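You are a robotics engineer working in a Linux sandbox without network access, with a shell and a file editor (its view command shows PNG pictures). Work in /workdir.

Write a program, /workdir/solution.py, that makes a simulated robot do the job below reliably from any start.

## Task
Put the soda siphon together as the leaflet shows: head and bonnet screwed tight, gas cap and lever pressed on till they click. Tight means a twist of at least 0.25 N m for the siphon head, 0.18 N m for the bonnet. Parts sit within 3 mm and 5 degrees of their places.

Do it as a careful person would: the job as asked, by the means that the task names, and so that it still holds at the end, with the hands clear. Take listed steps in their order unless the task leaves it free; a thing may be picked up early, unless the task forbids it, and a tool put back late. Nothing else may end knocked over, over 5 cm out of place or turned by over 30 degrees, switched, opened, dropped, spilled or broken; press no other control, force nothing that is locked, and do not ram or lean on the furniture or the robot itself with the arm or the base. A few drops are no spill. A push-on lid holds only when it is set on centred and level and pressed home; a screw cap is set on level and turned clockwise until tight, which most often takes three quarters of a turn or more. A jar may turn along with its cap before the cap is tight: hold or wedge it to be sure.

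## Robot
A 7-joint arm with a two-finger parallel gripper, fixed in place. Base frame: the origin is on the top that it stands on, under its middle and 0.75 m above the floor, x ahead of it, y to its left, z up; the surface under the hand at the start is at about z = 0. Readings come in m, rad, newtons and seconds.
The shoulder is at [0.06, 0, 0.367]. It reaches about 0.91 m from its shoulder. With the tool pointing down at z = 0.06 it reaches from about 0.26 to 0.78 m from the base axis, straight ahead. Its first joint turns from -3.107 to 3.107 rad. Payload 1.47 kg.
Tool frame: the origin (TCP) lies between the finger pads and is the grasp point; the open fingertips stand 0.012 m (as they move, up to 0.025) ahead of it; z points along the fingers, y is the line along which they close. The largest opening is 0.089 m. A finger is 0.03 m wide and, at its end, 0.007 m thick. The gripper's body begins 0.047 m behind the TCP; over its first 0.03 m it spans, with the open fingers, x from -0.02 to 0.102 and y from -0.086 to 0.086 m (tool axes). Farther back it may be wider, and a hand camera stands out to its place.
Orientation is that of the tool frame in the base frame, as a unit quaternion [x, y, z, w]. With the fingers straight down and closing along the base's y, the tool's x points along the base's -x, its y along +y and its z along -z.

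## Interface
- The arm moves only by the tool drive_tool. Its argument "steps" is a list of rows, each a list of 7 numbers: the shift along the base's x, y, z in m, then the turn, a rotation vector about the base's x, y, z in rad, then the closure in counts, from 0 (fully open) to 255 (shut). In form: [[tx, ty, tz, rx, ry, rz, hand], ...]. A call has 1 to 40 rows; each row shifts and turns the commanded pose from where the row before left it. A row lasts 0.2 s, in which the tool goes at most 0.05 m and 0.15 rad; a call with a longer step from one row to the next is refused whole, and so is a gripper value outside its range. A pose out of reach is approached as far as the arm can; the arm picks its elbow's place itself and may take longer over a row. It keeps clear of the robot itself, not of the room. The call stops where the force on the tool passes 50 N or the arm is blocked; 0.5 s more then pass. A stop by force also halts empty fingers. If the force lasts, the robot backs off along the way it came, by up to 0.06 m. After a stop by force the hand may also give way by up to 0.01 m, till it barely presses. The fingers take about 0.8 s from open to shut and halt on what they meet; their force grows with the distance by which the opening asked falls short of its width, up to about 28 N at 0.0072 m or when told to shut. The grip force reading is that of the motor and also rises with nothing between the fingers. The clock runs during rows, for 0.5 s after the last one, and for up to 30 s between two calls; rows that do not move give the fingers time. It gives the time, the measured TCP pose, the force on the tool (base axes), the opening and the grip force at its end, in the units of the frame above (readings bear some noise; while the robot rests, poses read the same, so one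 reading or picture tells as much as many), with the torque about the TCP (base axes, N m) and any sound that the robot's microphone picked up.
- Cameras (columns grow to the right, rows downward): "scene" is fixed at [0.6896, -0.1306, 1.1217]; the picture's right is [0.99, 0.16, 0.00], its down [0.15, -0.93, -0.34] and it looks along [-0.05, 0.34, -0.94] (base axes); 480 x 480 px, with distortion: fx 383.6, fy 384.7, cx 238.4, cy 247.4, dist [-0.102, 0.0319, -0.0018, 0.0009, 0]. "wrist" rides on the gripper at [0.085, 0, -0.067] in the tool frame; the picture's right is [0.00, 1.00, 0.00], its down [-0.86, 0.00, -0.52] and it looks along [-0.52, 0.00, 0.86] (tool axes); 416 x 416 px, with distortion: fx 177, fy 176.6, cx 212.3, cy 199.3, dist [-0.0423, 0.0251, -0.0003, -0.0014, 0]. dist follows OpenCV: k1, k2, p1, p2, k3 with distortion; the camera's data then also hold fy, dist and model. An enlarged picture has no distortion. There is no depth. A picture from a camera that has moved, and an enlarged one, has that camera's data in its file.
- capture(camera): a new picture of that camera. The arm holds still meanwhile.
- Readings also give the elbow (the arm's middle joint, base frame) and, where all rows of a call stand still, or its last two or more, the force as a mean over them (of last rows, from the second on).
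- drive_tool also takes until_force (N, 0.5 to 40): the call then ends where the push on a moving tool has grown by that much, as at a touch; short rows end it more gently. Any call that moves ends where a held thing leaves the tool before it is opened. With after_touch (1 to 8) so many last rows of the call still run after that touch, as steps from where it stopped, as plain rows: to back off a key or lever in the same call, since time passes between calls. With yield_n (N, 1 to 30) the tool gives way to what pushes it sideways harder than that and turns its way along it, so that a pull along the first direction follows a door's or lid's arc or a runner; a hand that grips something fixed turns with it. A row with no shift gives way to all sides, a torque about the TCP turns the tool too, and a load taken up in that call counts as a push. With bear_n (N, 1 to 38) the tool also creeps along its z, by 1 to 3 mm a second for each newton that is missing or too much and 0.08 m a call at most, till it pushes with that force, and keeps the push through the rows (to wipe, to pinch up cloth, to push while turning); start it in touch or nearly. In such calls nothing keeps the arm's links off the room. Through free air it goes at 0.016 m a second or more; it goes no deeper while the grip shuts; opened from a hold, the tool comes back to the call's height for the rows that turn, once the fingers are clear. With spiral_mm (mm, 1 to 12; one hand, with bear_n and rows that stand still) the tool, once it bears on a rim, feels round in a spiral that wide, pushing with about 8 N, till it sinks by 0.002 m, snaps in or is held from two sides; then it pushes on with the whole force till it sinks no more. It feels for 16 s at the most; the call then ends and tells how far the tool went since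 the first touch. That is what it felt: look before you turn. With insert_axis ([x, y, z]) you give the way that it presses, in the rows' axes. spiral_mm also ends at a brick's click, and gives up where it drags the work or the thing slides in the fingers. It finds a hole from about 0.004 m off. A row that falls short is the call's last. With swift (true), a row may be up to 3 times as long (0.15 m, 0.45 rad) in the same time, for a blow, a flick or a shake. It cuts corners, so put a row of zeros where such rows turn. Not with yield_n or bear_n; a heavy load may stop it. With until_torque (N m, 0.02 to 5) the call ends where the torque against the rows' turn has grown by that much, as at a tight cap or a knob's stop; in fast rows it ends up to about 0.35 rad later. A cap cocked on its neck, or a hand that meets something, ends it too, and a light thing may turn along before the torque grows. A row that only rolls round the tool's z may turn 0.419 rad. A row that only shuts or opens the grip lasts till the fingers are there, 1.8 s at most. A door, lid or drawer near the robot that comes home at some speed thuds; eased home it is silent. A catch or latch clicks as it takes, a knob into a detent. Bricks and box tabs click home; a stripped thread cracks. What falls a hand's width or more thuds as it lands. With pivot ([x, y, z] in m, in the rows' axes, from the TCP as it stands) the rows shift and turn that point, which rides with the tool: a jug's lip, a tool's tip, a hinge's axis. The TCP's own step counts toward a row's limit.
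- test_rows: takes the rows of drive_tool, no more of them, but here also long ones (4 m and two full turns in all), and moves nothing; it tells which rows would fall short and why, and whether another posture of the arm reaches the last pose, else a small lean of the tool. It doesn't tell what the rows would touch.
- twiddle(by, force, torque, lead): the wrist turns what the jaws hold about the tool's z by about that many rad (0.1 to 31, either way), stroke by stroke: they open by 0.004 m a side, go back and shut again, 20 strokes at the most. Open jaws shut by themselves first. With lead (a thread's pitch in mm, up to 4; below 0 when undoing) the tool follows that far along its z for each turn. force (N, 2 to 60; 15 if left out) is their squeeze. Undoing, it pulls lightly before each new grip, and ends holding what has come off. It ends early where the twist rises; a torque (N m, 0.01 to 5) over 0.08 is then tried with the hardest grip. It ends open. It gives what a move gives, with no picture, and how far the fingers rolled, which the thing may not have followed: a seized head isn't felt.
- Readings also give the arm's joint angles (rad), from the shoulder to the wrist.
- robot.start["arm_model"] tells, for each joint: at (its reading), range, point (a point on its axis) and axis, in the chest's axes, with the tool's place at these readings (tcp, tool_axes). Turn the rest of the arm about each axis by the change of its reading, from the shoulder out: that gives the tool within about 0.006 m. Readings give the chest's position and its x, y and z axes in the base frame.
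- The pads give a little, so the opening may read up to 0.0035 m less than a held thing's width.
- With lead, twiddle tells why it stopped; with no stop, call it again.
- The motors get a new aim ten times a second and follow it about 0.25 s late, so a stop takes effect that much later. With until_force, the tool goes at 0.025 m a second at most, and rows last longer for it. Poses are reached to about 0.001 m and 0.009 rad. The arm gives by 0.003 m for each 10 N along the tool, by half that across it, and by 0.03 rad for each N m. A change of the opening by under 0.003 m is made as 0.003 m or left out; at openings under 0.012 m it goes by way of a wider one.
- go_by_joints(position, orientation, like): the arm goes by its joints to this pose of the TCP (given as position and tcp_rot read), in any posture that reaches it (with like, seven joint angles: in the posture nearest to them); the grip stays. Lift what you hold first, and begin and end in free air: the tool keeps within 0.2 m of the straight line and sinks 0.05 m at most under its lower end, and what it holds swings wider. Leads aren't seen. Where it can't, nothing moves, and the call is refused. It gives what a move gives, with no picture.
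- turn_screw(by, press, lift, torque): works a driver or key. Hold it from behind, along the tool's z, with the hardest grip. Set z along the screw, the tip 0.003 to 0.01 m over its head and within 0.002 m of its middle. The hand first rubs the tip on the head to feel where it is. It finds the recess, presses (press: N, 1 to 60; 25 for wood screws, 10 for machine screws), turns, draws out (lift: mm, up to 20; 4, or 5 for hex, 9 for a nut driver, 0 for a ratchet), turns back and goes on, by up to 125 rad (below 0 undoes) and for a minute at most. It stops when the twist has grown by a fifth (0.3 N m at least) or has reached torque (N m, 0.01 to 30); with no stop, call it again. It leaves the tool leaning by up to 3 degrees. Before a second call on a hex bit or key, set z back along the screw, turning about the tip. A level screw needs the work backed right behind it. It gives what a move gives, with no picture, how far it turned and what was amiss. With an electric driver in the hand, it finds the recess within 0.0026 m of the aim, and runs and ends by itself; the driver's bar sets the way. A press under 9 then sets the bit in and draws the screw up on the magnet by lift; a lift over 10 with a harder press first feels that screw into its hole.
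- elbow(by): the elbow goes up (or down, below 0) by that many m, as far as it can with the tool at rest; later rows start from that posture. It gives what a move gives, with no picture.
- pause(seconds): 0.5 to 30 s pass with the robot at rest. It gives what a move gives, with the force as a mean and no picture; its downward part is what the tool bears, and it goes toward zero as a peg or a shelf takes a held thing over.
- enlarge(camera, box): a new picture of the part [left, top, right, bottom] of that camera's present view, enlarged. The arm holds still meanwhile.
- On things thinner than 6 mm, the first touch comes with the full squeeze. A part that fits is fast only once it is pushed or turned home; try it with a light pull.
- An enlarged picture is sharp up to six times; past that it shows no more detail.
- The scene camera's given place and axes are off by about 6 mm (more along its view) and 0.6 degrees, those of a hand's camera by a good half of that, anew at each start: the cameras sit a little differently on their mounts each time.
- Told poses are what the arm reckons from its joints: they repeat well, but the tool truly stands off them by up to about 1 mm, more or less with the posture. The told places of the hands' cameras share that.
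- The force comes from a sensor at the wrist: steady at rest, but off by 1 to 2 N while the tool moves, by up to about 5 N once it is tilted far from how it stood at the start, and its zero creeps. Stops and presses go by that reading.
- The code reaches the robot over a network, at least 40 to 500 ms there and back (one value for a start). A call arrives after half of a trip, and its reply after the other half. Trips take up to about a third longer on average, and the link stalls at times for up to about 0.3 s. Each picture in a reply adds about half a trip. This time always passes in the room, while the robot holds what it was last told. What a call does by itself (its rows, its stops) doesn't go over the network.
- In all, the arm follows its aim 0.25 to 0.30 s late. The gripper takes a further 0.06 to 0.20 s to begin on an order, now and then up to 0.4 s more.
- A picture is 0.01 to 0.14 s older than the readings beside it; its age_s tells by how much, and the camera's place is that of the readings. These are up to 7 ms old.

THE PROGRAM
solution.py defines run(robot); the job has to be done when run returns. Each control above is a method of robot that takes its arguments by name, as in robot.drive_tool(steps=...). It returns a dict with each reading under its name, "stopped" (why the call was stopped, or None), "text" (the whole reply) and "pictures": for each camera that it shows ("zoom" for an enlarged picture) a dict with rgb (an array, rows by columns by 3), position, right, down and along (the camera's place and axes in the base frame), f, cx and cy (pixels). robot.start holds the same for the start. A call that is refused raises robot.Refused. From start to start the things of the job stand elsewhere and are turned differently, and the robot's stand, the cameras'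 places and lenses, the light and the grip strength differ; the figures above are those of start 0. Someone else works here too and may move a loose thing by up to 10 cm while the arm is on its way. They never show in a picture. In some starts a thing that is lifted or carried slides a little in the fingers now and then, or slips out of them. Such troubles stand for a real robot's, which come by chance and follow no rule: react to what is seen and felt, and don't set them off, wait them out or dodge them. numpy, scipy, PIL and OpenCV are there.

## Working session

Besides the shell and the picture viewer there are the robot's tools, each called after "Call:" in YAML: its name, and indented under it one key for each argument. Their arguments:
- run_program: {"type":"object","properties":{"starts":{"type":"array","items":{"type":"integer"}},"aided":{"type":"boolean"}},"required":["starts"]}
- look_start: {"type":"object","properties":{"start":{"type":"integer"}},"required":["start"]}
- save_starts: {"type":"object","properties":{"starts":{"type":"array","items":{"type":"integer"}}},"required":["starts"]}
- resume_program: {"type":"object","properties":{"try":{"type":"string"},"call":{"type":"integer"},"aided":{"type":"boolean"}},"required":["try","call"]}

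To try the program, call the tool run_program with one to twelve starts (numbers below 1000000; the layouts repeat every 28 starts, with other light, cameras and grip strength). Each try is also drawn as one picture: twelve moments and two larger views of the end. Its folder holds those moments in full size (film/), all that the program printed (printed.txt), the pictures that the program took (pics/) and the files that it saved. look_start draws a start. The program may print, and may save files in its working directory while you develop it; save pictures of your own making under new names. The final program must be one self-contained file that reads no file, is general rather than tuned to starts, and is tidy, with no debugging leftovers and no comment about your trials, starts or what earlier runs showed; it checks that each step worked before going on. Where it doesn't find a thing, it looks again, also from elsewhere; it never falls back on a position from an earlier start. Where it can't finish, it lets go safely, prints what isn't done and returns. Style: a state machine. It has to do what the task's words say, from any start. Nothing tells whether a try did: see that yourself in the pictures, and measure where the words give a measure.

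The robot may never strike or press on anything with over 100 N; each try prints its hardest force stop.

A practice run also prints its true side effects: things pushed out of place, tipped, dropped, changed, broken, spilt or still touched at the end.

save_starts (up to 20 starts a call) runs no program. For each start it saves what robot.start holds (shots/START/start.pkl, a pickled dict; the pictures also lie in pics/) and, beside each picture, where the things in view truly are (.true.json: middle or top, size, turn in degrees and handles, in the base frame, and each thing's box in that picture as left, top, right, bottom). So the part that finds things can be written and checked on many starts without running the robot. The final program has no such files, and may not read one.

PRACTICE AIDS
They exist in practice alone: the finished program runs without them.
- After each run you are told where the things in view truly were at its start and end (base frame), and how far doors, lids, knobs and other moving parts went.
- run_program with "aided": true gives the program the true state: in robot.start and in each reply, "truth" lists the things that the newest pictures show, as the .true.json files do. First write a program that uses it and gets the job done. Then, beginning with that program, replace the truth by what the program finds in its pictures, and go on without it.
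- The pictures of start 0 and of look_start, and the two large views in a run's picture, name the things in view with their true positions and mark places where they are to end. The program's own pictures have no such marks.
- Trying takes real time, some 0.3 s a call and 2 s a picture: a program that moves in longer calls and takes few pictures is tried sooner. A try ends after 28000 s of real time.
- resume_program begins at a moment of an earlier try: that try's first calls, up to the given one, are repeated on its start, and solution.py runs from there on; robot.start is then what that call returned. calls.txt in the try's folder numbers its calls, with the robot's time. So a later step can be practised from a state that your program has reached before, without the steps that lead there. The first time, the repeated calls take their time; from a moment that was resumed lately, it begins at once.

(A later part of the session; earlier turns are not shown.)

Call:
run_program:
  starts: [54,29,30,31,32,33,42,43,44,45]
  aided: true

```text
start 54: the program ran to its end; ended at 1116 s after 584 calls; force stops 0; side effects: none; picture: runs/031_start54/film.png
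truly, at the start (base frame, m): riser tube middle [0.221, 0.453, 0.101], turned -25.0 degrees; neck seal middle [0.141, 0.222, 0.004], turned 174.0 degrees; valve spring middle [0.186, 0.385, 0.006], turned -34.0 degrees; valve pin middle [0.226, 0.22, 0.021], turned 147.0 degrees; siphon head middle [0.591, 0.226, 0.02], turned 126.0 degrees; bonnet middle [0.811, 0.18, 0.014], turned 41.0 degrees; gas cap middle [0.544, 0.34, 0.008], turned 47.0 degrees; soda lever middle [0.721, 0.218, 0.02], turned 43.0 degrees; peg board middle [0.265, 0.415, 0.084], turned -25.0 degrees; siphon bottle middle [0.45, 0.295, 0.088], turned 0.0 degrees
truly, at the end (base frame, m): valve pin middle [0.45, 0.295, 0.22], turned 157.0 degrees; siphon head middle [0.441, 0.293, 0.182], turned -79.0 degrees; bonnet middle [0.45, 0.295, 0.212], turned -146.0 degrees; gas cap middle [0.487, 0.302, 0.189], turned 29.0 degrees; soda lever middle [0.467, 0.298, 0.236], turned -79.0 degrees; siphon bottle middle [0.45, 0.295, 0.088], turned 1.0 degrees; peg board middle [0.265, 0.415, 0.084], turned -25.0 degrees; leaflet middle [0.756, 0.531, 0.133], turned -18.0 degrees
The siphon is put together.
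calls 584 t=1115 cpu 54

start 29: the program ran to its end; ended at 1093 s after 561 calls; force stops 0; side effects: none; picture: runs/031_start29/film.png
truly, at the start (base frame, m): riser tube middle [0.69, -0.371, 0.101], turned -164.0 degrees; neck seal middle [0.372, -0.443, 0.004], turned -144.0 degrees; valve spring middle [0.723, -0.232, 0.011], turned 90.0 degrees; valve pin middle [0.342, -0.18, 0.021], turned -112.0 degrees; siphon head middle [0.271, -0.337, 0.02], turned 83.0 degrees; bonnet middle [0.42, -0.17, 0.014], turned 51.0 degrees; gas cap middle [0.448, -0.064, 0.008], turned 107.0 degrees; soda lever middle [0.091, -0.306, 0.02], turned -136.0 degrees; siphon bottle middle [0.45, -0.295, 0.088], turned 180.0 degrees
truly, at the end (base frame, m): valve pin middle [0.449, -0.295, 0.22], turned -26.0 degrees; siphon head middle [0.454, -0.303, 0.182], turned 27.0 degrees; bonnet middle [0.45, -0.295, 0.212], turned -12.0 degrees; gas cap middle [0.432, -0.261, 0.189], turned -125.0 degrees; soda lever middle [0.442, -0.279, 0.236], turned 28.0 degrees; siphon bottle middle [0.45, -0.295, 0.088], turned -180.0 degrees; peg board middle [0.633, -0.372, 0.084], turned -163.0 degrees
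neck seal, CHECK: it is not home; off by [ 0.1  0.3 -6.4] mm
neck seal, LOCATE: it is not where it was seen
The siphon is put together.
calls 561 t=1092 cpu 67

start 30: the program ran to its end; ended at 920 s after 544 calls; force stops 0; side effects: none; picture: runs/031_start30/film.png
truly, at the start (base frame, m): riser tube middle [0.62, 0.233, 0.101], turned -148.0 degrees; neck seal middle [0.457, 0.277, 0.004], turned 122.0 degrees; valve spring middle [0.477, 0.352, 0.011], turned 73.0 degrees; valve pin middle [0.613, 0.371, 0.021], turned 57.0 degrees; siphon head middle [0.317, 0.281, 0.02], turned -72.0 degrees; bonnet middle [0.264, 0.049, 0.014], turned -92.0 degrees; gas cap middle [0.305, -0.169, 0.008], turned 10.0 degrees; soda lever middle [0.176, -0.081, 0.02], turned -177.0 degrees; siphon bottle middle [0.385, 0.11, 0.088], turned -135.0 degrees; peg board middle [0.565, 0.216, 0.084], turned -148.0 degrees
truly, at the end (base frame, m): valve pin middle [0.386, 0.11, 0.22], turned -37.0 degrees; siphon head middle [0.395, 0.108, 0.182], turned 84.0 degrees; bonnet middle [0.385, 0.109, 0.212], turned -156.0 degrees; gas cap middle [0.348, 0.113, 0.189], turned -175.0 degrees; soda lever middle [0.368, 0.111, 0.236], turned 84.0 degrees; siphon bottle middle [0.385, 0.109, 0.088], turned -134.0 degrees; peg board middle [0.565, 0.216, 0.084], turned -148.0 degrees
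siphon head, SET_DOWN: it found no way there; nothing moved
The siphon is put together.
calls 544 t=920 cpu 52

start 31: the program ran to its end; ended at 1286 s after 769 calls; force stops 0; side effects: none; picture: runs/031_start31/film.png
truly, at the start (base frame, m): riser tube middle [0.256, 0.459, 0.101], turned -6.0 degrees; neck seal middle [0.499, 0.179, 0.004], turned 87.0 degrees; valve spring middle [0.456, 0.197, 0.011], turned 117.0 degrees; valve pin middle [0.335, 0.212, 0.021], turned -62.0 degrees; siphon head middle [0.643, 0.377, 0.02], turned 133.0 degrees; bonnet middle [0.589, 0.176, 0.014], turned 131.0 degrees; gas cap middle [0.57, 0.231, 0.008], turned 82.0 degrees; soda lever middle [0.735, 0.252, 0.02], turned 65.0 degrees; peg board middle [0.309, 0.439, 0.084], turned -6.0 degrees; siphon bottle middle [0.45, 0.295, 0.088], turned 0.0 degrees; gas cartridge box middle [0.03, 0.645, 0.036], turned 6.0 degrees
truly, at the end (base frame, m): valve pin middle [0.45, 0.295, 0.22], turned 39.0 degrees; siphon head middle [0.458, 0.297, 0.182], turned 102.0 degrees; bonnet middle [0.45, 0.295, 0.212], turned 91.0 degrees; gas cap middle [0.412, 0.287, 0.189], turned -87.0 degrees; soda lever middle [0.432, 0.291, 0.236], turned 103.0 degrees; siphon bottle middle [0.45, 0.295, 0.088], turned 0.0 degrees; peg board middle [0.309, 0.439, 0.084], turned -6.0 degrees
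neck seal, PLACE: it does not go on
neck seal, PLACE: it does not go on
neck seal, PLACE: a move was cut short (stopped in row 1: the held thing left the tool; the commanded pose is 
siphon head, PICK: it has been moved
siphon head, LOCATE: it is not where it was seen
The siphon is put together.
calls 769 t=1286 cpu 88

start 32: the program ran to its end; ended at 1016 s after 488 calls; force stops 0; side effects: none; picture: runs/031_start32/film.png
truly, at the start (base frame, m): riser tube middle [0.656, -0.268, 0.101], turned -152.0 degrees; neck seal middle [0.464, -0.287, 0.004], turned 104.0 degrees; valve spring middle [0.587, -0.422, 0.011], turned 158.0 degrees; valve pin middle [0.583, -0.154, 0.021], turned -125.0 degrees; siphon head middle [0.013, -0.325, 0.02], turned 116.0 degrees; bonnet middle [0.211, -0.434, 0.014], turned -157.0 degrees; gas cap middle [0.484, -0.175, 0.008], turned 168.0 degrees; soda lever middle [0.121, -0.364, 0.02], turned 27.0 degrees; siphon bottle middle [0.35, -0.295, 0.088], turned 180.0 degrees; leaflet middle [0.086, -0.604, 0.133], turned 178.0 degrees
truly, at the end (base frame, m): valve pin middle [0.35, -0.295, 0.22], turned -108.0 degrees; siphon head middle [0.353, -0.303, 0.182], turned 18.0 degrees; bonnet middle [0.35, -0.295, 0.212], turned 127.0 degrees; gas cap middle [0.338, -0.258, 0.189], turned -83.0 degrees; soda lever middle [0.344, -0.278, 0.236], turned 19.0 degrees; siphon bottle middle [0.35, -0.295, 0.088], turned 180.0 degrees; peg board middle [0.6, -0.281, 0.084], turned -152.0 degrees; leaflet middle [0.086, -0.604, 0.133], turned 178.0 degrees
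The siphon is put together.
calls 488 t=1015 cpu 49

start 33: the program ran to its end; ended at 709 s after 399 calls; force stops 0; side effects: none; picture: runs/031_start33/film.png
truly, at the start (base frame, m): riser tube middle [0.291, 0.119, 0.101], turned 31.0 degrees; neck seal middle [0.357, 0.287, 0.004], turned -110.0 degrees; valve spring middle [0.655, 0.035, 0.011], turned -103.0 degrees; valve pin middle [0.619, 0.05, 0.021], turned -75.0 degrees; siphon head middle [0.615, 0.322, 0.02], turned 99.0 degrees; bonnet middle [0.482, 0.129, 0.014], turned 43.0 degrees; gas cap middle [0.53, 0.034, 0.008], turned -109.0 degrees; soda lever middle [0.736, 0.349, 0.02], turned -30.0 degrees; peg board middle [0.346, 0.134, 0.084], turned 31.0 degrees; siphon bottle middle [0.6, 0.195, 0.088], turned 0.0 degrees
truly, at the end (base frame, m): riser tube middle [0.6, 0.195, 0.104], turned -120.0 degrees; neck seal middle [0.6, 0.195, 0.178], turned 128.0 degrees; valve spring middle [0.655, 0.035, 0.011], turned -103.0 degrees; valve pin middle [0.619, 0.05, 0.021], turned -75.0 degrees; siphon head middle [0.912, 0.399, 0.027], turned 145.0 degrees; bonnet middle [0.482, 0.129, 0.014], turned 43.0 degrees; gas cap middle [0.53, 0.034, 0.008], turned -109.0 degrees; soda lever middle [0.445, -0.077, 0.02], turned 120.0 degrees; siphon bottle middle [0.6, 0.195, 0.088], turned 0.0 degrees; leaflet middle [0.796, 0.535, 0.133], turned 1.0 degrees; peg board middle [0.346, 0.134, 0.084], turned 31.0 degrees
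siphon head, SET_DOWN: a move was cut short (stopped in row 6: the held thing left the tool; the commanded pos
siphon head, PLAN: there is no way to take it
siphon head, PLAN: there is no way to take it
siphon head, PLAN: there is no way to take it
siphon head, LOCATE: it is not where it was seen
siphon head, PLAN: there is no way to take it
siphon head, PLAN: there is no way to take it
siphon head, LOCATE: it is not where it was seen
siphon head, LOCATE: it is not where it was seen
siphon head, LOCATE: it is not where it was seen
Not done: siphon head, valve spring, valve pin, bonnet, gas cap, soda lever
calls 399 t=709 cpu 330

start 42: the program ran to its end; ended at 2000 s after 924 calls; force stops 0; side effects: none; picture: runs/031_start42/film.png
truly, at the start (base frame, m): riser tube middle [0.715, -0.374, 0.101], turned -149.0 degrees; neck seal middle [0.405, -0.143, 0.004], turned -102.0 degrees; valve spring middle [0.483, -0.167, 0.011], turned -23.0 degrees; valve pin middle [0.591, -0.317, 0.008], turned -141.0 degrees; siphon head middle [0.312, -0.343, 0.02], turned 92.0 degrees; bonnet middle [0.228, -0.348, 0.014], turned -135.0 degrees; gas cap middle [0.115, -0.396, 0.008], turned -69.0 degrees; soda lever middle [0.253, -0.185, 0.02], turned 141.0 degrees; siphon bottle middle [0.45, -0.295, 0.088], turned 180.0 degrees
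truly, at the end (base frame, m): valve pin middle [0.451, -0.295, 0.22], turned 103.0 degrees; siphon head middle [0.455, -0.303, 0.182], turned 27.0 degrees; bonnet middle [0.45, -0.295, 0.212], turned 156.0 degrees; gas cap middle [0.433, -0.261, 0.189], turned -51.0 degrees; soda lever middle [0.442, -0.279, 0.236], turned 27.0 degrees; siphon bottle middle [0.45, -0.295, 0.088], turned 180.0 degrees; peg board middle [0.66, -0.389, 0.084], turned -149.0 degrees; leaflet middle [0.207, -0.602, 0.133], turned 174.0 degrees
neck seal, PLACE: a move was cut short (stopped in row 1: the held thing left the tool; the commanded pose is 
siphon head, SET_DOWN: a move was cut short (the held thing left the tool; the commanded pose is now the measu
siphon head, PLAN: there is no way to take it
siphon head, PLAN: there is no way to take it
siphon head, PLAN: there is no way to take it
siphon head, PLAN: there is no way to take it
siphon head, LOCATE: it is not where it was seen
siphon head, PLAN: there is no way to take it
siphon head, LOCATE: it is not where it was seen
siphon head, SET_DOWN: a move was cut short (stopped in row 5: the held thing left the tool; the commanded pos
gas cap, PLACE: a move was cut short (the held thing left the tool; the commanded pose is now the measured one
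gas cap, SET_DOWN: a move was cut short (the held thing left the tool; the commanded pose is now the measured 
The siphon is put together.
calls 924 t=1999 cpu 359

start 43: the program ran to its end; ended at 1054 s after 519 calls; force stops 0; side effects: none; picture: runs/031_start43/film.png
truly, at the start (base frame, m): riser tube middle [0.329, 0.081, 0.101], turned -59.0 degrees; neck seal middle [0.387, -0.133, 0.004], turned 2.0 degrees; valve spring middle [0.376, 0.043, 0.025], turned -33.0 degrees; valve pin middle [0.513, 0.068, 0.021], turned 11.0 degrees; siphon head middle [0.741, -0.236, 0.02], turned 23.0 degrees; bonnet middle [0.574, -0.455, 0.014], turned -98.0 degrees; gas cap middle [0.694, -0.355, 0.008], turned -56.0 degrees; soda lever middle [0.671, -0.156, 0.02], turned 106.0 degrees; peg board middle [0.344, 0.026, 0.084], turned -59.0 degrees; gas cartridge box middle [0.477, 0.435, 0.036], turned -39.0 degrees
truly, at the end (base frame, m): valve pin middle [0.527, -0.109, 0.22], turned -119.0 degrees; siphon head middle [0.52, -0.104, 0.182], turned -129.0 degrees; bonnet middle [0.527, -0.11, 0.212], turned -151.0 degrees; gas cap middle [0.556, -0.134, 0.189], turned -50.0 degrees; soda lever middle [0.541, -0.121, 0.236], turned -129.0 degrees; siphon bottle middle [0.527, -0.11, 0.088], turned -45.0 degrees; peg board middle [0.344, 0.026, 0.084], turned -59.0 degrees; leaflet middle [0.906, -0.056, 0.133], turned -39.0 degrees
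siphon head, SET_DOWN: there is no clear way for the arm
siphon head, SET_DOWN: there is no clear way for the arm
The siphon is put together.
calls 519 t=1053 cpu 62

start 44: the program ran to its end; ended at 870 s after 513 calls; force stops 0; side effects: none; picture: runs/031_start44/film.png
truly, at the start (base frame, m): riser tube middle [0.197, 0.18, 0.101], turned 30.0 degrees; neck seal middle [0.46, 0.377, 0.004], turned -3.0 degrees; valve spring middle [0.316, 0.196, 0.025], turned -65.0 degrees; valve pin middle [0.378, 0.182, 0.021], turned 50.0 degrees; siphon head middle [0.826, 0.14, 0.02], turned -95.0 degrees; bonnet middle [0.501, 0.09, 0.014], turned -49.0 degrees; gas cap middle [0.693, 0.052, 0.008], turned 41.0 degrees; soda lever middle [0.702, 0.255, 0.02], turned -69.0 degrees; siphon bottle middle [0.5, 0.245, 0.088], turned 0.0 degrees; peg board middle [0.252, 0.195, 0.084], turned 30.0 degrees
truly, at the end (base frame, m): valve pin middle [0.5, 0.245, 0.22], turned -133.0 degrees; siphon head middle [0.509, 0.246, 0.182], turned 92.0 degrees; bonnet middle [0.5, 0.245, 0.212], turned -90.0 degrees; gas cap middle [0.462, 0.244, 0.189], turned -130.0 degrees; soda lever middle [0.482, 0.244, 0.236], turned 93.0 degrees; siphon bottle middle [0.5, 0.245, 0.088], turned -1.0 degrees; peg board middle [0.252, 0.195, 0.084], turned 31.0 degrees
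The siphon is put together.
calls 513 t=870 cpu 50

start 45: the program ran to its end; ended at 3090 s after 1904 calls; force stops 0; side effects: none; picture: runs/031_start45/film.png
truly, at the start (base frame, m): riser tube middle [0.498, 0.525, 0.101], turned -111.0 degrees; neck seal middle [0.236, 0.25, 0.004], turned -55.0 degrees; valve spring middle [0.639, 0.392, 0.011], turned -33.0 degrees; valve pin middle [0.34, 0.337, 0.021], turned 136.0 degrees; siphon head middle [0.254, 0.386, 0.02], turned 45.0 degrees; bonnet middle [0.454, 0.161, 0.014], turned -78.0 degrees; gas cap middle [0.501, 0.189, 0.008], turned 179.0 degrees; soda lever middle [0.228, 0.112, 0.02], turned 98.0 degrees; siphon bottle middle [0.385, 0.251, 0.088], turned -135.0 degrees; leaflet middle [0.313, -0.153, 0.133], turned -128.0 degrees
truly, at the end (base frame, m): valve pin middle [0.386, 0.251, 0.22], turned 175.0 degrees; siphon head middle [0.377, 0.249, 0.182], turned -76.0 degrees; bonnet middle [0.386, 0.251, 0.212], turned -99.0 degrees; gas cap middle [0.218, 0.375, 0.009], turned -108.0 degrees; siphon bottle middle [0.386, 0.251, 0.088], turned -135.0 degrees; peg board middle [0.464, 0.479, 0.084], turned -111.0 degrees
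gas cap, PLACE: it does not go on
gas cap, PLACE: it does not go on
gas cap, PLACE: it does not go on
gas cap, PLACE: it does not go on
gas cap, PLACE: it does not go on
gas cap, PLACE: it does not go on
gas cap, LOCATE: it is not where it was seen
gas cap, PLACE: it does not go on
gas cap, PLACE: it does not go on
gas cap, PLAN: there is no way to take it
Not done: gas cap, soda lever
calls 1904 t=3089 cpu 234
```

```bash
cd /workdir; ls; ls runs | tail -15; wc -l src/*.py; cat src/a_base.py
```

```text
__pycache__
build.sh
c1.py
c2.py
c3.py
c4.py
dr.py
e1.py
e10.py
e11.py
e12.py
e13.py
e14.py
e15.py
e2.py
e3.py
e4.py
e5.py
e6.py
e7.py
e8.py
e9.py
ed.py
g1.py
g2.py
geo.py
lg.py
m.png
mont.py
off.py
pc.py
pics
pm.py
runs
rv.py
shots
sl.py
solution.py
src
src_v5
src_v6
src_v7
st.py
start0
t1.py
t10.py
t10.sh
t11.py
t12.py
t13.py
t14.py
t15.py
t16.py
t17.py
t18.py
t19.py
t2.py
t20.py
t21.py
t22.py
t23.py
t24.py
t25.py
t26.py
t27.py
t28.py
t29.py
t3.py
t30.py
t31.py
t32.py
t33.py
t34.py
t35.py
t36.py
t37.py
t38.py
t39.py
t4.py
t5.py
t6.py
t7.py
t7.sh
t8.py
t9.py
tr.py
v
xlib.py
030_start23
030_start24
030_start25
030_start26
030_start27
031_start29
031_start30
031_start31
031_start32
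031_start33
031_start42
031_start43
031_start44
031_start45
031_start54
  245 src/a_base.py
  311 src/b_sight.py
  244 src/c_table.py
  364 src/d_arm.py
  172 src/e_plan.py
  477 src/f_job.py
  124 src/z_dev.py
 1937 total
"""Puts the soda siphon together as its leaflet shows.

The hand camera finds every part by its colour and outline. A part that lies, or stands where
the hand cannot come straight down on it, is first stood on a free spot of the table. Each part
is then set in its place by touch, screwed or pressed home, and checked by sight.
Lengths are in metres, except in the shape tables, which are in millimetres.
"""
from dataclasses import dataclass
from enum import Enum, auto
from functools import cached_property, lru_cache, partial
from itertools import islice, product
from operator import itemgetter

import cv2
import numpy as np
from scipy.ndimage import maximum_filter
from scipy.optimize import least_squares
from scipy.spatial.transform import Rotation

MM = 0.001
X, Y, UP = np.eye(3)
first = itemgetter(0)


class Setback(Exception):
    """A step did not work out; the state machine recovers and goes on with `then`, if given."""

    def __init__(self, reason, then=None):
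        super().__init__(reason)
        self.then = then


# ----------------------------------------------------------------------------- poses

def frame(rotation=np.eye(3), position=(0, 0, 0)):
    pose = np.eye(4)
    pose[:3, :3], pose[:3, 3] = rotation, position
    return pose


def shift(vector):
    return frame(position=vector)


def turn(rotation_vector):
    return frame(Rotation.from_rotvec(rotation_vector).as_matrix())


def inverse(pose):
    return frame(pose[:3, :3].T, -pose[:3, :3].T @ pose[:3, 3])


def placed(pose, points):
    return points @ pose[:3, :3].T + pose[:3, 3]


def raised(pose, height):
    return shift(UP * height) @ pose


def at_height(pose, height):
    return raised(pose, height - pose[2, 3])


def about(centre, motion):
    return shift(centre) @ motion @ shift(-centre)


def turn_between(start, end):
    return Rotation.from_matrix(end[:3, :3] @ start[:3, :3].T).as_rotvec()


def wrapped(angle):
    return (angle + np.pi) % (2 * np.pi) - np.pi


def heading(vector):
    return np.arctan2(vector[1], vector[0])


def level(angle):
    return np.array([np.cos(angle), np.sin(angle), 0.0])


def lean(pose):
    """Angle between the pose's z axis and the vertical."""
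    return np.arccos(np.clip(pose[2, 2], -1, 1))


def flat_distance(a, b):
    return np.hypot(a[0] - b[0], a[1] - b[1])


def looking(position, direction, tilt=0.0):
    """Tool pointing down, its camera looking along the heading `direction`."""
    return shift(position) @ turn(UP * direction) @ turn(Y * (np.pi - tilt))


# ----------------------------------------------------------------------------- shapes
# A shape is a list of convex pieces; a piece is a pair of end faces with matching corners.

def rod(start, end, radius, end_radius=None, sides=32):
    start, end = np.array(start, float), np.array(end, float)
    axis = (end - start) / np.linalg.norm(end - start)
    angles = np.arange(sides)[:, None] * 2 * np.pi / sides
    circle = np.cos(angles) * np.cross(Y, axis) + np.sin(angles) * Y
    return np.array([start + radius * circle, end + (end_radius or radius) * circle]) * MM


def drum(low, high, radius, top_radius=None, x=0, y=0, sides=32):
    return rod((x, y, low), (x, y, high), radius, top_radius, sides)


def box(xs, ys, zs):
    corners = [(xs[0], ys[0]), (xs[1], ys[0]), (xs[1], ys[1]), (xs[0], ys[1])]
    return np.array([[(x, y, z) for x, y in corners] for z in zs]) * MM


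def skin(piece, spacing):
    """Points spread over the surface of a piece."""
    def spread(a, b):
        return np.linspace(a, b, int(np.linalg.norm(b - a, axis=-1).max() / spacing) + 2)

    rims = np.concatenate(spread(piece, np.roll(piece, 1, axis=1))[:-1], axis=1)
    faces = spread(rims, rims.mean(axis=1, keepdims=True))
    points = np.concatenate([spread(*rims).reshape(-1, 3), faces.reshape(-1, 3)])
    return points[np.unique(np.round(points / spacing * 1.5), axis=0, return_index=True)[1]]


@dataclass
class Hold:
    """Section of a part that the fingers can take: round, or flat if `facings` are given."""
    low: float
    high: float
    radius: float
    x: float = 0.0
    facings: tuple = ()     # turns about the axis from a grip that shuts along the part's y


@dataclass(eq=False)
class Thing:
    """Shape with its z along the axis and its origin in the middle of the underside."""
    name: str
    colours: tuple
    pieces: list
    rings: tuple = ()       # circular edges that show from above: height and radius
    mouth: float = 0.0      # radius of the opening in its underside
    rests: tuple = (-UP,)   # directions that can point down when it lies still
    holds: tuple = ()
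    grip: float = 0.0       # height of the fingertips in a straight grip from above
    squeeze: float = 8.0    # by how much less than its width the fingers are asked to open
    round: bool = True
    ends: float = 0.0       # radius of its end faces, if it can be taken by those

    def __post_init__(self):
        self.corners = np.concatenate([piece.reshape(-1, 3) for piece in self.pieces])
        low, high = self.corners.min(axis=0), self.corners.max(axis=0)
        self.middle = (low + high) / 2
        self.size = np.linalg.norm(self.corners - self.middle, axis=1).max()
        self.girth = max((hold.radius for hold in self.holds if not hold.facings), default=0)
        self.turn_step = np.clip(self.girth * MM / self.size, np.pi / 36, np.pi / 12)

    @cached_property
    def surface(self):
        return np.concatenate([skin(piece, 4 * MM) for piece in self.pieces])

    def slants(self):
        """Directions all round, any of which may point down when it leans on something."""
        step = 1.5 * self.turn_step
        return [level(around) * np.sin(tilt) - UP * np.cos(tilt)
                for tilt in np.arange(step, np.pi - 0.01, step)
                for around in ([0] if self.round else np.arange(0, 2 * np.pi, step / np.sin(tilt)))]

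    def resting(self, down, yaw, spot):
        """Pose in which it rests, `down` pointing down, with its middle over `spot`."""
        down = np.array(down) / np.linalg.norm(down)
        axis = np.cross(down, -UP) if abs(down[2]) < 1 else X
        pose = turn(UP * yaw) @ turn(axis / np.linalg.norm(axis) * np.arccos(-down[2]))
        middle = placed(pose, self.middle)
        return shift(spot - np.array([*middle[:2], self.foot(pose)])) @ pose

    def foot(self, pose):
        return placed(pose, self.corners)[:, 2].min()


@lru_cache(maxsize=None)
def disc(radius):
    return Thing("opening", ("black",), [drum(0, 0.01, radius)])


RISER = Thing(
    "riser tube", ("grey",),
    [drum(0, 150, 4), drum(150, 153, 13), drum(153, 163.5, 6), drum(163.5, 166, 6, 4)],
    rings=((166, 2.8), (153, 13)), rests=((1, 0, -0.06),),
    holds=(Hold(153, 164, 6), Hold(95, 150, 4)), grip=155)
SEAL = Thing(
    "neck seal", ("grey", "black"), [drum(0, 8, 13)], rings=((8, 6.7),), rests=(-UP, X),
    holds=(Hold(0, 8, 13),), grip=1.8, squeeze=2.2, ends=13)
HEAD = Thing(
    "siphon head", ("red", "brass"),
    [drum(0, 29, 21.8), drum(29, 33, 21), drum(33, 36, 13.6), drum(36, 54, 10.8),
     box((15, 45), (-6.2, 6.2), (18.2, 24.8)), drum(24.8, 36.5, 4.6, x=38),
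     rod((-15, 0, 26), (-47.3, 0, 28.8), 5), rod((-47.3, 0, 28.8), (-59.3, 0, 12.5), 5)],
    rings=((54, 10.8),), mouth=16, rests=(-UP, (-0.19, 1, 0), (-0.19, -1, 0), UP),
    holds=(Hold(0, 29, 21.8), Hold(36, 54, 10.8)), grip=12, round=False)
SPRING = Thing(
    "valve spring", ("grey",), [drum(0, 22, 5.9)], rings=((21.5, 4.2),), rests=(-UP, X),
    holds=(Hold(0, 22, 5.8),), grip=14, squeeze=2.6, ends=4)
PIN = Thing(
    "valve pin", ("brass",),
    [drum(0, 14, 2.9), drum(14, 22, 8), drum(22, 39, 3.5), drum(39, 42, 3.5, 1.8)],
    rings=((42, 1.8),), rests=(-UP, X), holds=(Hold(22, 39, 3.4), Hold(14, 22, 8)), grip=25,
    ends=1)
BONNET = Thing(
    "bonnet", ("grey", "black"), [drum(0, 27, 15.1)],
    rings=((27, 4.3), (27, 15.1)), mouth=11, rests=(-UP, X, UP),
    holds=(Hold(0, 27, 15.4),), grip=9, ends=15)
CAP = Thing(
    "gas cap", ("blue",), [drum(0, 14, 9), drum(14, 15, 9, 8)], mouth=6,
    rests=(-UP, X, UP), holds=(Hold(0, 15, 9),), grip=9, ends=9)
LEVER = Thing(
    "soda lever", ("blue",),
    [drum(0, 12.6, 19.4), box((-16.5, -7.7), (-8, 8), (12.6, 33)),
     box((-16.8, 12.3), (-4.9, 4.9), (27, 31)),
     placed(shift((0.0123, 0, 0.029)) @ turn(Y * -0.22), box((0, 43), (-6.4, 6.4), (-2, 2)))],
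    mouth=16,
    rests=(-UP, (-0.03, 0.88, 0.47), (-0.03, -0.88, 0.47), (-0.1, 0, 0.99), (-0.99, 0, 0.14)),
    holds=(Hold(16, 26, 8, -12, (0, 180)), Hold(0, 12.6, 19.4), Hold(30, 37, 6.4, 32, (0, 180)),
           Hold(30, 41, 35.6, 19, (90, 270))), grip=14.5, round=False)
PARTS = (RISER, SEAL, HEAD, SPRING, PIN, BONNET, CAP, LEVER)

BORE = disc(9.2)
HOLDER = Thing("holder", (), [drum(5, 26, 72, sides=6)])
POST = Thing("post", (), [drum(14, 168, 14, x=-55, y=15)])
BOTTLE = Thing(
    "bottle", ("brown", "red"),
    [box((-75, 75), (-75, 75), (0, 5)), *HOLDER.pieces, drum(26, 35, 49, sides=6),
     drum(35, 140, 40), drum(140, 152, 33), drum(152, 171, 15)])
BOARD = Thing(
    "peg board", ("brown",),
    [box((-85, 85), (-45, 45), (0, 14)), *POST.pieces, drum(14, 24, 3.5), drum(14, 31, 10, x=52)])
SIPHON = Thing("finished siphon", (), [drum(0, 245, 72)])
WALL = Thing("wall", (), [box((-1000, 0), (-3000, 3000), (0, 2000))])
STAND = Thing("robot's stand", (), [drum(0, 70, 112), drum(102, 450, 68, x=60)])
SHELF = box((-160, 138), (-131, 216), (70, 102))    # the stand's top, which overhangs the table
```

```bash
cd /workdir; cat src/f_job.py
```

```text
# ----------------------------------------------------------------------------- the job

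class State(Enum):
    FIND_BOTTLE = auto()
    MEASURE_BOTTLE = auto()
    SURVEY = auto()
    PREPARE = auto()
    LOCATE = auto()
    PLAN = auto()
    PICK = auto()
    SET_DOWN = auto()
    PLACE = auto()
    TAMP = auto()
    SCREW = auto()
    PRESS = auto()
    LET_GO = auto()
    CHECK = auto()
    RECOVER = auto()
    STOP = auto()


@dataclass
class Thread:
    push: float     # N with which the part is held on its thread
    twist: float    # N m at which the turning ends
    hop: float      # mm by which the open fingers rise over the part's arms to turn back


@dataclass
class Step:
    """One picture of the leaflet. Heights are those of the part's underside, in millimetres."""
    part: Thing
    base: Thing         # what it is centred on
    seat: float         # where it sits in the end
    rim: float          # where it can first meet something
    started: float      # below this it has found its way on
    deepest: float      # it is lowered no farther
    force: float        # N with which it is set on
    finish: State = State.LET_GO
    offset: float = 0   # from the axis, along the head's gas arm
    inside: bool = False
    thread: Thread = None


STEPS = (
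    Step(RISER, BORE, 21, 171, 24.5, 16, 3, inside=True),
    Step(SEAL, RISER, 174, 187, 178.5, 172, 2.5, State.TAMP),
    Step(HEAD, BORE, 154.8, 187, 167, 157, 3, State.SCREW, thread=Thread(5, 0.40, 44)),
    Step(SPRING, HEAD, 191, 209, 200, 197, 2.5, inside=True),
    Step(PIN, SPRING, 199, 213, 202.5, 196, 2.5, inside=True),
    Step(BONNET, HEAD, 199, 219, 206.5, 198, 7, State.SCREW, thread=Thread(9, 0.28, 1)),
    Step(CAP, HEAD, 181, 191.5, 185.5, 179, 6, State.PRESS, offset=38),
    Step(LEVER, HEAD, 216, 226, 220.5, 214, 9, State.PRESS),
)
NUDGES = [np.zeros(3)] + [level(side * 2 * np.pi / sides) * radius * MM
                          for radius, sides in ((1.3, 6), (2.6, 9)) for side in range(sides)]
TILES = [(left, 70, left + 160, 230) for left in (0, 128, 256)]
ANYWHERE = [(np.array([(-0.4, -1), (1.2, -1), (1.2, 1), (-0.4, 1)]), UNKNOWN_HEIGHT)]
HARDEST_PUSH = 45
TRIES = 10


class Job:
    """The state machine: each state is the method of its name and returns the next state."""

    def __init__(self, robot):
        self.arm, self.refused = Arm(robot), robot.Refused
        self.table, self.bore, self.neck_views = None, None, []
        self.todo = list(STEPS)
        self.early = None       # parts to fetch before the siphon stands in their way
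        self.installed = {}     # poses of the parts on the siphon
        self.doubted = []       # parts, and poses of theirs that have led to a setback
        self.move = None
        self.held = None        # pose of the part in the tool frame
        self.fast = False       # whether the part has been felt to be home
        self.setbacks, self.plans, self.resume = 0, 0, None

    def run(self):
        state = State.FIND_BOTTLE
        while state is not State.STOP:
            try:
                state = getattr(self, state.name.lower())()
            except (Setback, self.refused) as trouble:
                print(f"{self.part.name}, {state.name}: {trouble}")
                self.setbacks, self.resume = self.setbacks + 1, getattr(trouble, "then", None)
                state = State.RECOVER if self.setbacks < TRIES + 4 else State.STOP
        if self.todo:
            print("Not done:", ", ".join(step.part.name for step in self.todo))
        else:
            print("The siphon is put together.")

    # -- what is known

    @property
    def step(self):
        return self.todo[0]

    @property
    def part(self):
        return self.early[0] if self.early else self.step.part

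    @property
    def carried(self):
        return self.arm.pose @ self.held

    def space(self, without=None):
        return Space(self.table.prisms(without), self.table.wall) if self.table else Space(ANYWHERE)

    def seat(self):
        """The pose in which the step's part is to end."""
        step = self.step
        base = self.installed.get(step.base, shift(self.bore))
        return at_height(base @ shift(X * step.offset * MM), step.seat * MM)

    def install(self, part, pose):
        """Notes a part as standing straight on its seat, under its gripped section."""
        seat = next(step.seat for step in STEPS if step.part is part) * MM
        pose = shift(placed(pose, UP * part.grip * MM)) @ turn(UP * heading(pose[:3, 0]))
        self.installed[part] = self.table.parts[part] = at_height(pose, seat)

    def close_ups(self, point, radius, height, count=3):
        return self.arm.look_round(point, height, count, self.space(), self.space(without=self.part),
                                   lambda: [self.arm.close_up(point, radius)])

    def sweep(self, point):
        return self.arm.look_round(point, 0.42, 4, self.space(), Space([]),
                                   lambda: [self.arm.picture(tile) for tile in TILES])

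    # -- finding things

    def find_bottle(self):
        arm, overviews = self.arm, []
        side = np.copysign(0.5 + 0.25 * (self.setbacks % 3), arm.pose[1, 3])
        for azimuth in np.linspace(side, -side, 2 + self.setbacks):
            position = arm.chain.shoulder * (1, 1, 0) + 0.32 * level(azimuth) + 0.45 * UP
            arm.travel(looking(position, 0.6 * azimuth, 0.2), self.space())
            overviews.append(arm.picture((58, 10, 358, 310)))
        arm.eye.learn_tint(overviews)
        for spot in bottle_spots(overviews):
            self.neck_views = self.close_ups(spot, 0.04, 0.42, 4)
            self.bore = calibrate(arm.eye, self.neck_views, spot)
            if self.bore is not None:
                return State.MEASURE_BOTTLE
        raise Setback("the bottle is not to be seen", State.FIND_BOTTLE)

    def measure_bottle(self):
        """Refines the neck's place and the camera's mounting from close by."""
        self.table = Table(self.sweep(self.bore), self.bore)
        views = self.neck_views + self.close_ups(self.bore, 0.035, 0.23, 4)
        self.bore = calibrate(self.arm.eye, views, self.bore)
        if self.bore is None:
            raise Setback("the views of the bottle's neck do not agree", State.FIND_BOTTLE)
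        return State.SURVEY

    def survey(self):
        """Maps the table; for a part that does not show, looks again from other places."""
        parts = [step.part for step in self.todo if step.part not in self.installed]
        stations = [pose[:3, 3] for part, pose in self.doubted if part is self.part][-1:]
        stations += [self.bore + 0.25 * level(self.setbacks + side * np.pi / 2) for side in range(4)]
        for station in (self.bore, *stations):
            views = self.sweep(station)
            if station is self.bore:
                self.table = Table(views, self.bore)
                self.table.parts.update(self.installed)
            else:
                self.table.map_room(views)
            self.table.search(parts, views, self.doubted)
            self.table.search([self.part], views, self.doubted, leaning=True)
            if self.part in self.table.parts:
                return State.PREPARE if self.early is None else State.LOCATE
        self.doubted.clear()
        self.setbacks += 2
        raise Setback("it is not to be seen", State.SURVEY)

    def prepare(self):
        """Sees which parts the finished siphon would put out of reach."""
        table, siphon = self.table, prisms_of(SIPHON.pieces, at_height(shift(self.bore), 0))
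        self.early = [part for part in (SPRING, PIN, BONNET, CAP, LEVER) if part in table.parts
                      and not Planner(part, table, self.arm.chain, siphon).fetch(table.parts[part])]
        return State.LOCATE

    def locate(self):
        """Measures the part's pose from three sides."""
        part, table = self.part, self.table
        if part not in table.parts:
            return State.SURVEY
        guess = table.parts[part]
        spot, radius = showing(part, guess)
        views = self.close_ups(spot, radius + 0.012, 0.2 + spot[2] / 2)
        if racked(part, guess):
            score, pose = racked_riser(guess, views)
        else:
            spot, belief = table.below(spot), partial(trust, part, self.doubted, 1)
            measure = partial(recognise, part, table.in_sight(spot, views), spot, 0.014, belief)
            score, pose = measure()
            if score < 0.5:
                score, pose = max((score, pose), measure(leaning=True), key=first)
        if score < 0.3:
            raise Setback("it is not where it was seen", State.SURVEY)
        table.enter(part, pose)
        return State.PLAN

    # -- handling a part

    def plan(self):
        part, step = self.part, self.step
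        pose, planner = self.table.parts[part], Planner(part, self.table, self.arm.chain)
        if self.early:
            self.move = planner.fetch(pose)
            if self.move is None:
                self.early.pop(0)
                return State.LOCATE
        elif part in self.installed:
            self.move = next(planner.moves(pose, [pose], True, 0), None)
        else:
            seat = at_height(self.seat(), max(step.deepest, step.seat) * MM)
            yaws = [0] if part is LEVER else np.arange(12) * np.pi / 6
            self.move = planner.plan(pose, [seat @ turn(UP * yaw) for yaw in yaws],
                                     np.pi / 2 + 0.01 if step.inside else 0)
        self.plans += 1
        if self.move is None or self.plans > 3 * TRIES:
            raise Setback("there is no way to take it", None if part in self.installed else State.SURVEY)
        return State.PICK

    def pick(self):
        arm, part, move, space = self.arm, self.part, self.move, self.space()
        pose = self.table.parts[part]
        arm.travel(space.hover(pose @ move.grip, opened_from(move.width).whole), space)
        if part in self.installed:
            self.take(pose)
            return State.SCREW if self.step.thread else State.PRESS
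        self.last_look(pose)
        self.take(pose)
        return State.PLACE if move.final else State.SET_DOWN

    def last_look(self, pose):
        """Makes sure from above the part that it has not been moved meanwhile."""
        arm, part = self.arm, self.part
        spot, radius = showing(part, pose)
        if arm.awkwardness(arm.pose, spot, self.space(without=part)) < 0.8:
            view = arm.close_up(spot, radius)
            seen, support = fit(part, pose, [view], (3 * MM, 3 * MM, 0.3 * MM, 0.005, 0.005, 0.1),
                                3 * MM, POST_HEIGHT if racked(part, pose) else -1)
            aside = np.cross(placed(seen - pose, part.middle), view.pose[:3, 2])
            if support < 0.3 or np.linalg.norm(aside) > 4.5 * MM:
                raise Setback("it has been moved")

    def take(self, pose, gap=GAP):
        """Comes straight down and grips the part, which is at this pose."""
        arm, width, tool = self.arm, self.move.width, pose @ self.move.grip
        arm.jaws(width + gap)
        arm.come_over(tool)
        arm.settle(at_height(tool, arm.pose[2, 3]))
        arm.go(tool, 0.005, until_force=5)
        arm.settle(tool)
        arm.tare()
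        arm.jaws(max(width - self.part.squeeze * MM, 0))
        arm.news = ""
        if not self.holding() or arm.opening > width + 3 * MM:
            raise Setback(f"the fingers shut to {arm.opening / MM:.1f} mm")
        held = inverse(arm.pose) @ pose
        self.held = shift(Y * (inverse(self.move.grip) - held)[1, 3]) @ held

    def holding(self):
        """Whether something keeps the fingers apart; the soft seal hardly does."""
        arm = self.arm
        return "left the tool" not in arm.news and (
            self.part is SEAL or arm.opening > (arm.asked + self.move.width) / 2 - 0.3 * MM)

    def carry(self, goal):
        """Brings the part over the goal and sees how it sits in the fingers by then."""
        arm, space = self.arm, self.space(without=self.part)
        load = placed(self.held, self.part.corners)
        arm.come_out(load)
        above = space.hover(arm.pose, arm.bulk(load))
        arm.go(at_height(arm.pose, above[2, 3]), 0.02)
        arm.cross(above)
        arm.travel(space.hover(goal @ inverse(self.held), arm.bulk(load)), space, load)
        if not self.holding():
            raise Setback("it has slipped out of the fingers")
        self.regard()

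    def regard(self):
        """Corrects the part's pose in the hand; it can only slide and swing between the pads."""
        arm, part, guess = self.arm, self.part, self.carried
        view = arm.close_up(placed(guess, part.middle), 1.2 * part.size + 0.008)
        across = arm.pose[:3, 1]
        along = level(heading(across) - np.pi / 2)
        doubt = (0.4 * MM, 0.2 * MM, 0.7 * MM, 0.002, 0.04 if part is RISER else 0.006,
                 0.002 if part.round or lean(guess) > 0.3 else 0.1)
        sightings = []
        for slide in (0, 3, 6, 9):
            pose, support = fit(part, raised(guess, -slide * MM), [view], doubt, 2 * MM,
                                axes=np.array([along, across, np.cross(along, across)]).T,
                                centre=placed(arm.pose, UP * 0.02))
            sightings.append((support - 0.3 * (slide > 0), pose))
        support, pose = max(sightings, key=first)
        if support > 0.4:
            self.held = inverse(arm.pose) @ pose

    def set_down(self):
        """Sets the part on a spot of the table, from where it can be taken anew."""
        arm, part, goal = self.arm, self.part, self.move.goal
        self.carry(goal)
        tool = goal @ inverse(self.held)
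        arm.come_over(tool, placed(self.held, part.corners))
        if not arm.glide(raised(tool, 6 * MM), 0.005, until_force=4):
            arm.settle(raised(tool, 6 * MM))
            arm.glide(raised(tool, -6 * MM), 0.002, until_force=2.5)
        if goal is not self.table.parts[part]:
            self.table.parts[part], self.early = goal, self.early[1:]
        self.release()
        return State.LOCATE

    def release(self):
        self.held = None
        self.arm.jaws(self.move.width + GAP)
        self.arm.withdraw(self.space())

    def place(self):
        """Lowers the part into its place; where it lands on a rim, feels for the way nearby."""
        arm, step, goal = self.arm, self.step, self.move.goal
        if step.thread:
            goal = goal @ turn(UP * (arm.chain.solve(goal @ self.move.grip)[6] + TWIST_LIMIT))
        self.carry(goal)
        gripped = placed(self.held, UP * step.part.grip * MM)
        for nudge in NUDGES:
            over, down = (at_height(shift(nudge) @ goal, height * MM) @ inverse(self.held)
                          for height in (step.rim + 4, step.deepest))
            arm.glide(over, 0.005, until_force=step.force + 2)
            if self.carried[2, 3] > (step.rim + 8) * MM:
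                raise Setback("it meets something high above its place")
            arm.settle(over, gripped, 0.4 * MM)
            arm.tare()
            arm.glide(at_height(arm.pose, down[2, 3]), 0.002, until_force=step.force)
            if not self.holding():
                raise Setback("it has slipped out of the fingers")
            if self.carried[2, 3] < step.started * MM:
                self.install(step.part, self.carried)
                self.fast = step.finish is State.LET_GO
                return step.finish
        raise Setback("it does not go on")

    # -- bringing a part home

    def touch_top(self, opening):
        """Lets go of the part and sets the fingertips on it; tells how high it stands proud."""
        arm = self.arm
        top = self.step.seat * MM + self.part.corners[:, 2].max() + fingertip(opening)
        over = at_height(frame(arm.pose[:3, :3], self.seat()[:3, 3]), top + 0.015)
        self.held = None
        arm.jaws(self.move.width + GAP)
        arm.go(at_height(arm.pose, over[2, 3]), 0.01)
        arm.jaws(opening)
        arm.settle(over)
        arm.tare()
        arm.glide(at_height(arm.pose, top - 6 * MM), 0.002, until_force=5)
        return arm.pose[2, 3] - top

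    def tamp(self):
        """Lets the seal spring back to round, then pushes it down."""
        self.fast = abs(self.touch_top(0.017)) < 3 * MM
        return State.LET_GO

    def screw(self):
        """Turns clockwise, stroke by stroke, until a fresh push meets the twist at once."""
        arm, thread = self.arm, self.step.thread
        for _ in range(14):
            start, pivot = arm.joints[6], (self.carried - arm.pose)[:3, 3] * (1, 1, 0)
            stopped = arm.roll(max(TWIST_LIMIT - start, 0), 0.05, pivot=pivot.tolist(),
                               bear_n=thread.push, until_torque=thread.twist)
            if "torque" not in str(stopped):
                self.regrip()
            elif arm.joints[6] - start < 0.4:
                self.fast = True
                return State.LET_GO
        raise Setback("it does not get tight")

    def regrip(self):
        """Takes a new grip, turned back as far as the part's shape and the wrist allow."""
        arm, part, twist = self.arm, self.part, self.arm.joints[6]
        back = twist + TWIST_LIMIT if part.round else np.pi * (twist > 0.2)
        pose = at_height(self.seat(), self.carried[2, 3]) @ turn(
            UP * (heading(self.carried[:3, 0]) - heading(self.seat()[:3, 0]) + back))
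        self.install(part, self.carried)
        self.held = None
        arm.jaws(self.move.width + 2 * GAP)
        arm.go(raised(arm.pose, self.step.thread.hop * MM))
        arm.roll(-back, 0.4)
        self.take(pose, 2 * GAP)

    def press(self):
        """Pushes harder and harder, along a line that does not tip the bottle, until it clicks.

        The cap is pushed on its top. The lever is held by its post, which keeps it from
        turning, while the fingertips bear on its cup.
        """
        arm, slant = self.arm, self.seat()[:3, 0] * self.step.offset / 250
        if self.part is CAP:
            self.touch_top(0.003)
        elif abs(askew := turn_between(self.seat(), self.carried)[2]) > 0.03:
            arm.roll(askew, 0.03, until_torque=0.15)
        lowest = arm.pose[2, 3] - 6 * MM
        for _ in range(25):
            self.fast = self.fast or "snap" in arm.news or "click" in arm.news
            if self.fast or arm.force[2] > HARDEST_PUSH or arm.pose[2, 3] < lowest:
                break
            arm.bear(HARDEST_PUSH + 1, slant)
        for _ in range(12):
            if arm.force[2] > 2:
                arm.bear(0, slant)
        return State.LET_GO

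    def let_go(self):
        if self.held is None:
            self.arm.withdraw(self.space())
        else:
            self.install(self.part, self.carried)
            self.release()
        return State.CHECK

    def check(self):
        """Sees from three sides whether the part sits in its place."""
        step, part, installed = self.step, self.part, self.installed
        views = self.close_ups(placed(installed[part], UP * part.grip * MM),
                               0.075 if HEAD in installed else 0.035, 0.27)
        if HEAD in installed and part is not HEAD:
            self.install(HEAD, seated(HEAD, installed[HEAD], views)[0])
        pose, support = seated(part, installed[part], views, step.rim * MM if step.inside else -1,
                               0 if part.round else 0.6)
        if support < 0.3:
            del installed[part], self.table.parts[part]
            raise Setback("it is not in its place", State.SURVEY)
        self.install(part, pose)
        off = at_height(installed[part], pose[2, 3])[:3, 3] - self.seat()[:3, 3]
        askew = part is LEVER and abs(turn_between(self.seat(), pose)[2]) > np.radians(4)
        if not self.fast or askew or np.linalg.norm(off) > 2.7 * MM:
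            if step.finish not in (State.SCREW, State.PRESS):
                self.table.parts[part] = at_height(installed.pop(part), pose[2, 3])
                self.early = [part]
            raise Setback(f"it is not home; off by {np.round(off / MM, 1)} mm", State.PLAN)
        self.todo.pop(0)
        self.setbacks, self.plans, self.doubted = 0, 0, []
        return State.LOCATE if self.todo else State.STOP

    def recover(self):
        """Puts back what the hand holds, gets clear, and begins the step anew or gives up."""
        arm, part = self.arm, self.part
        loose = self.table is not None and part in self.table.parts and part not in self.installed
        if loose and self.held is not None and not self.holding():
            self.resume = State.SURVEY
            if self.move.final and flat_distance(self.carried[:3, 3], self.seat()[:3, 3]) < 0.01:
                self.install(part, self.carried)
                self.fast, self.resume = self.step.finish is State.LET_GO, State.CHECK
        elif loose and self.held is not None:
            if self.setbacks < TRIES + 2:
                self.move.goal = self.table.parts[part]
                self.doubted.append((part, self.move.goal))
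                return State.SET_DOWN
            arm.glide(at_height(arm.pose, 0), 0.005, until_force=3)
        elif loose:
            self.doubted.append((part, self.table.parts[part]))
        if arm.asked < WIDEST:
            self.release()
        if self.setbacks >= TRIES:
            return State.STOP
        if self.resume:
            return self.resume
        if self.early is None:
            return State.FIND_BOTTLE
        return State.CHECK if part in self.installed else State.LOCATE


def run(robot):
    Job(robot).run()
```

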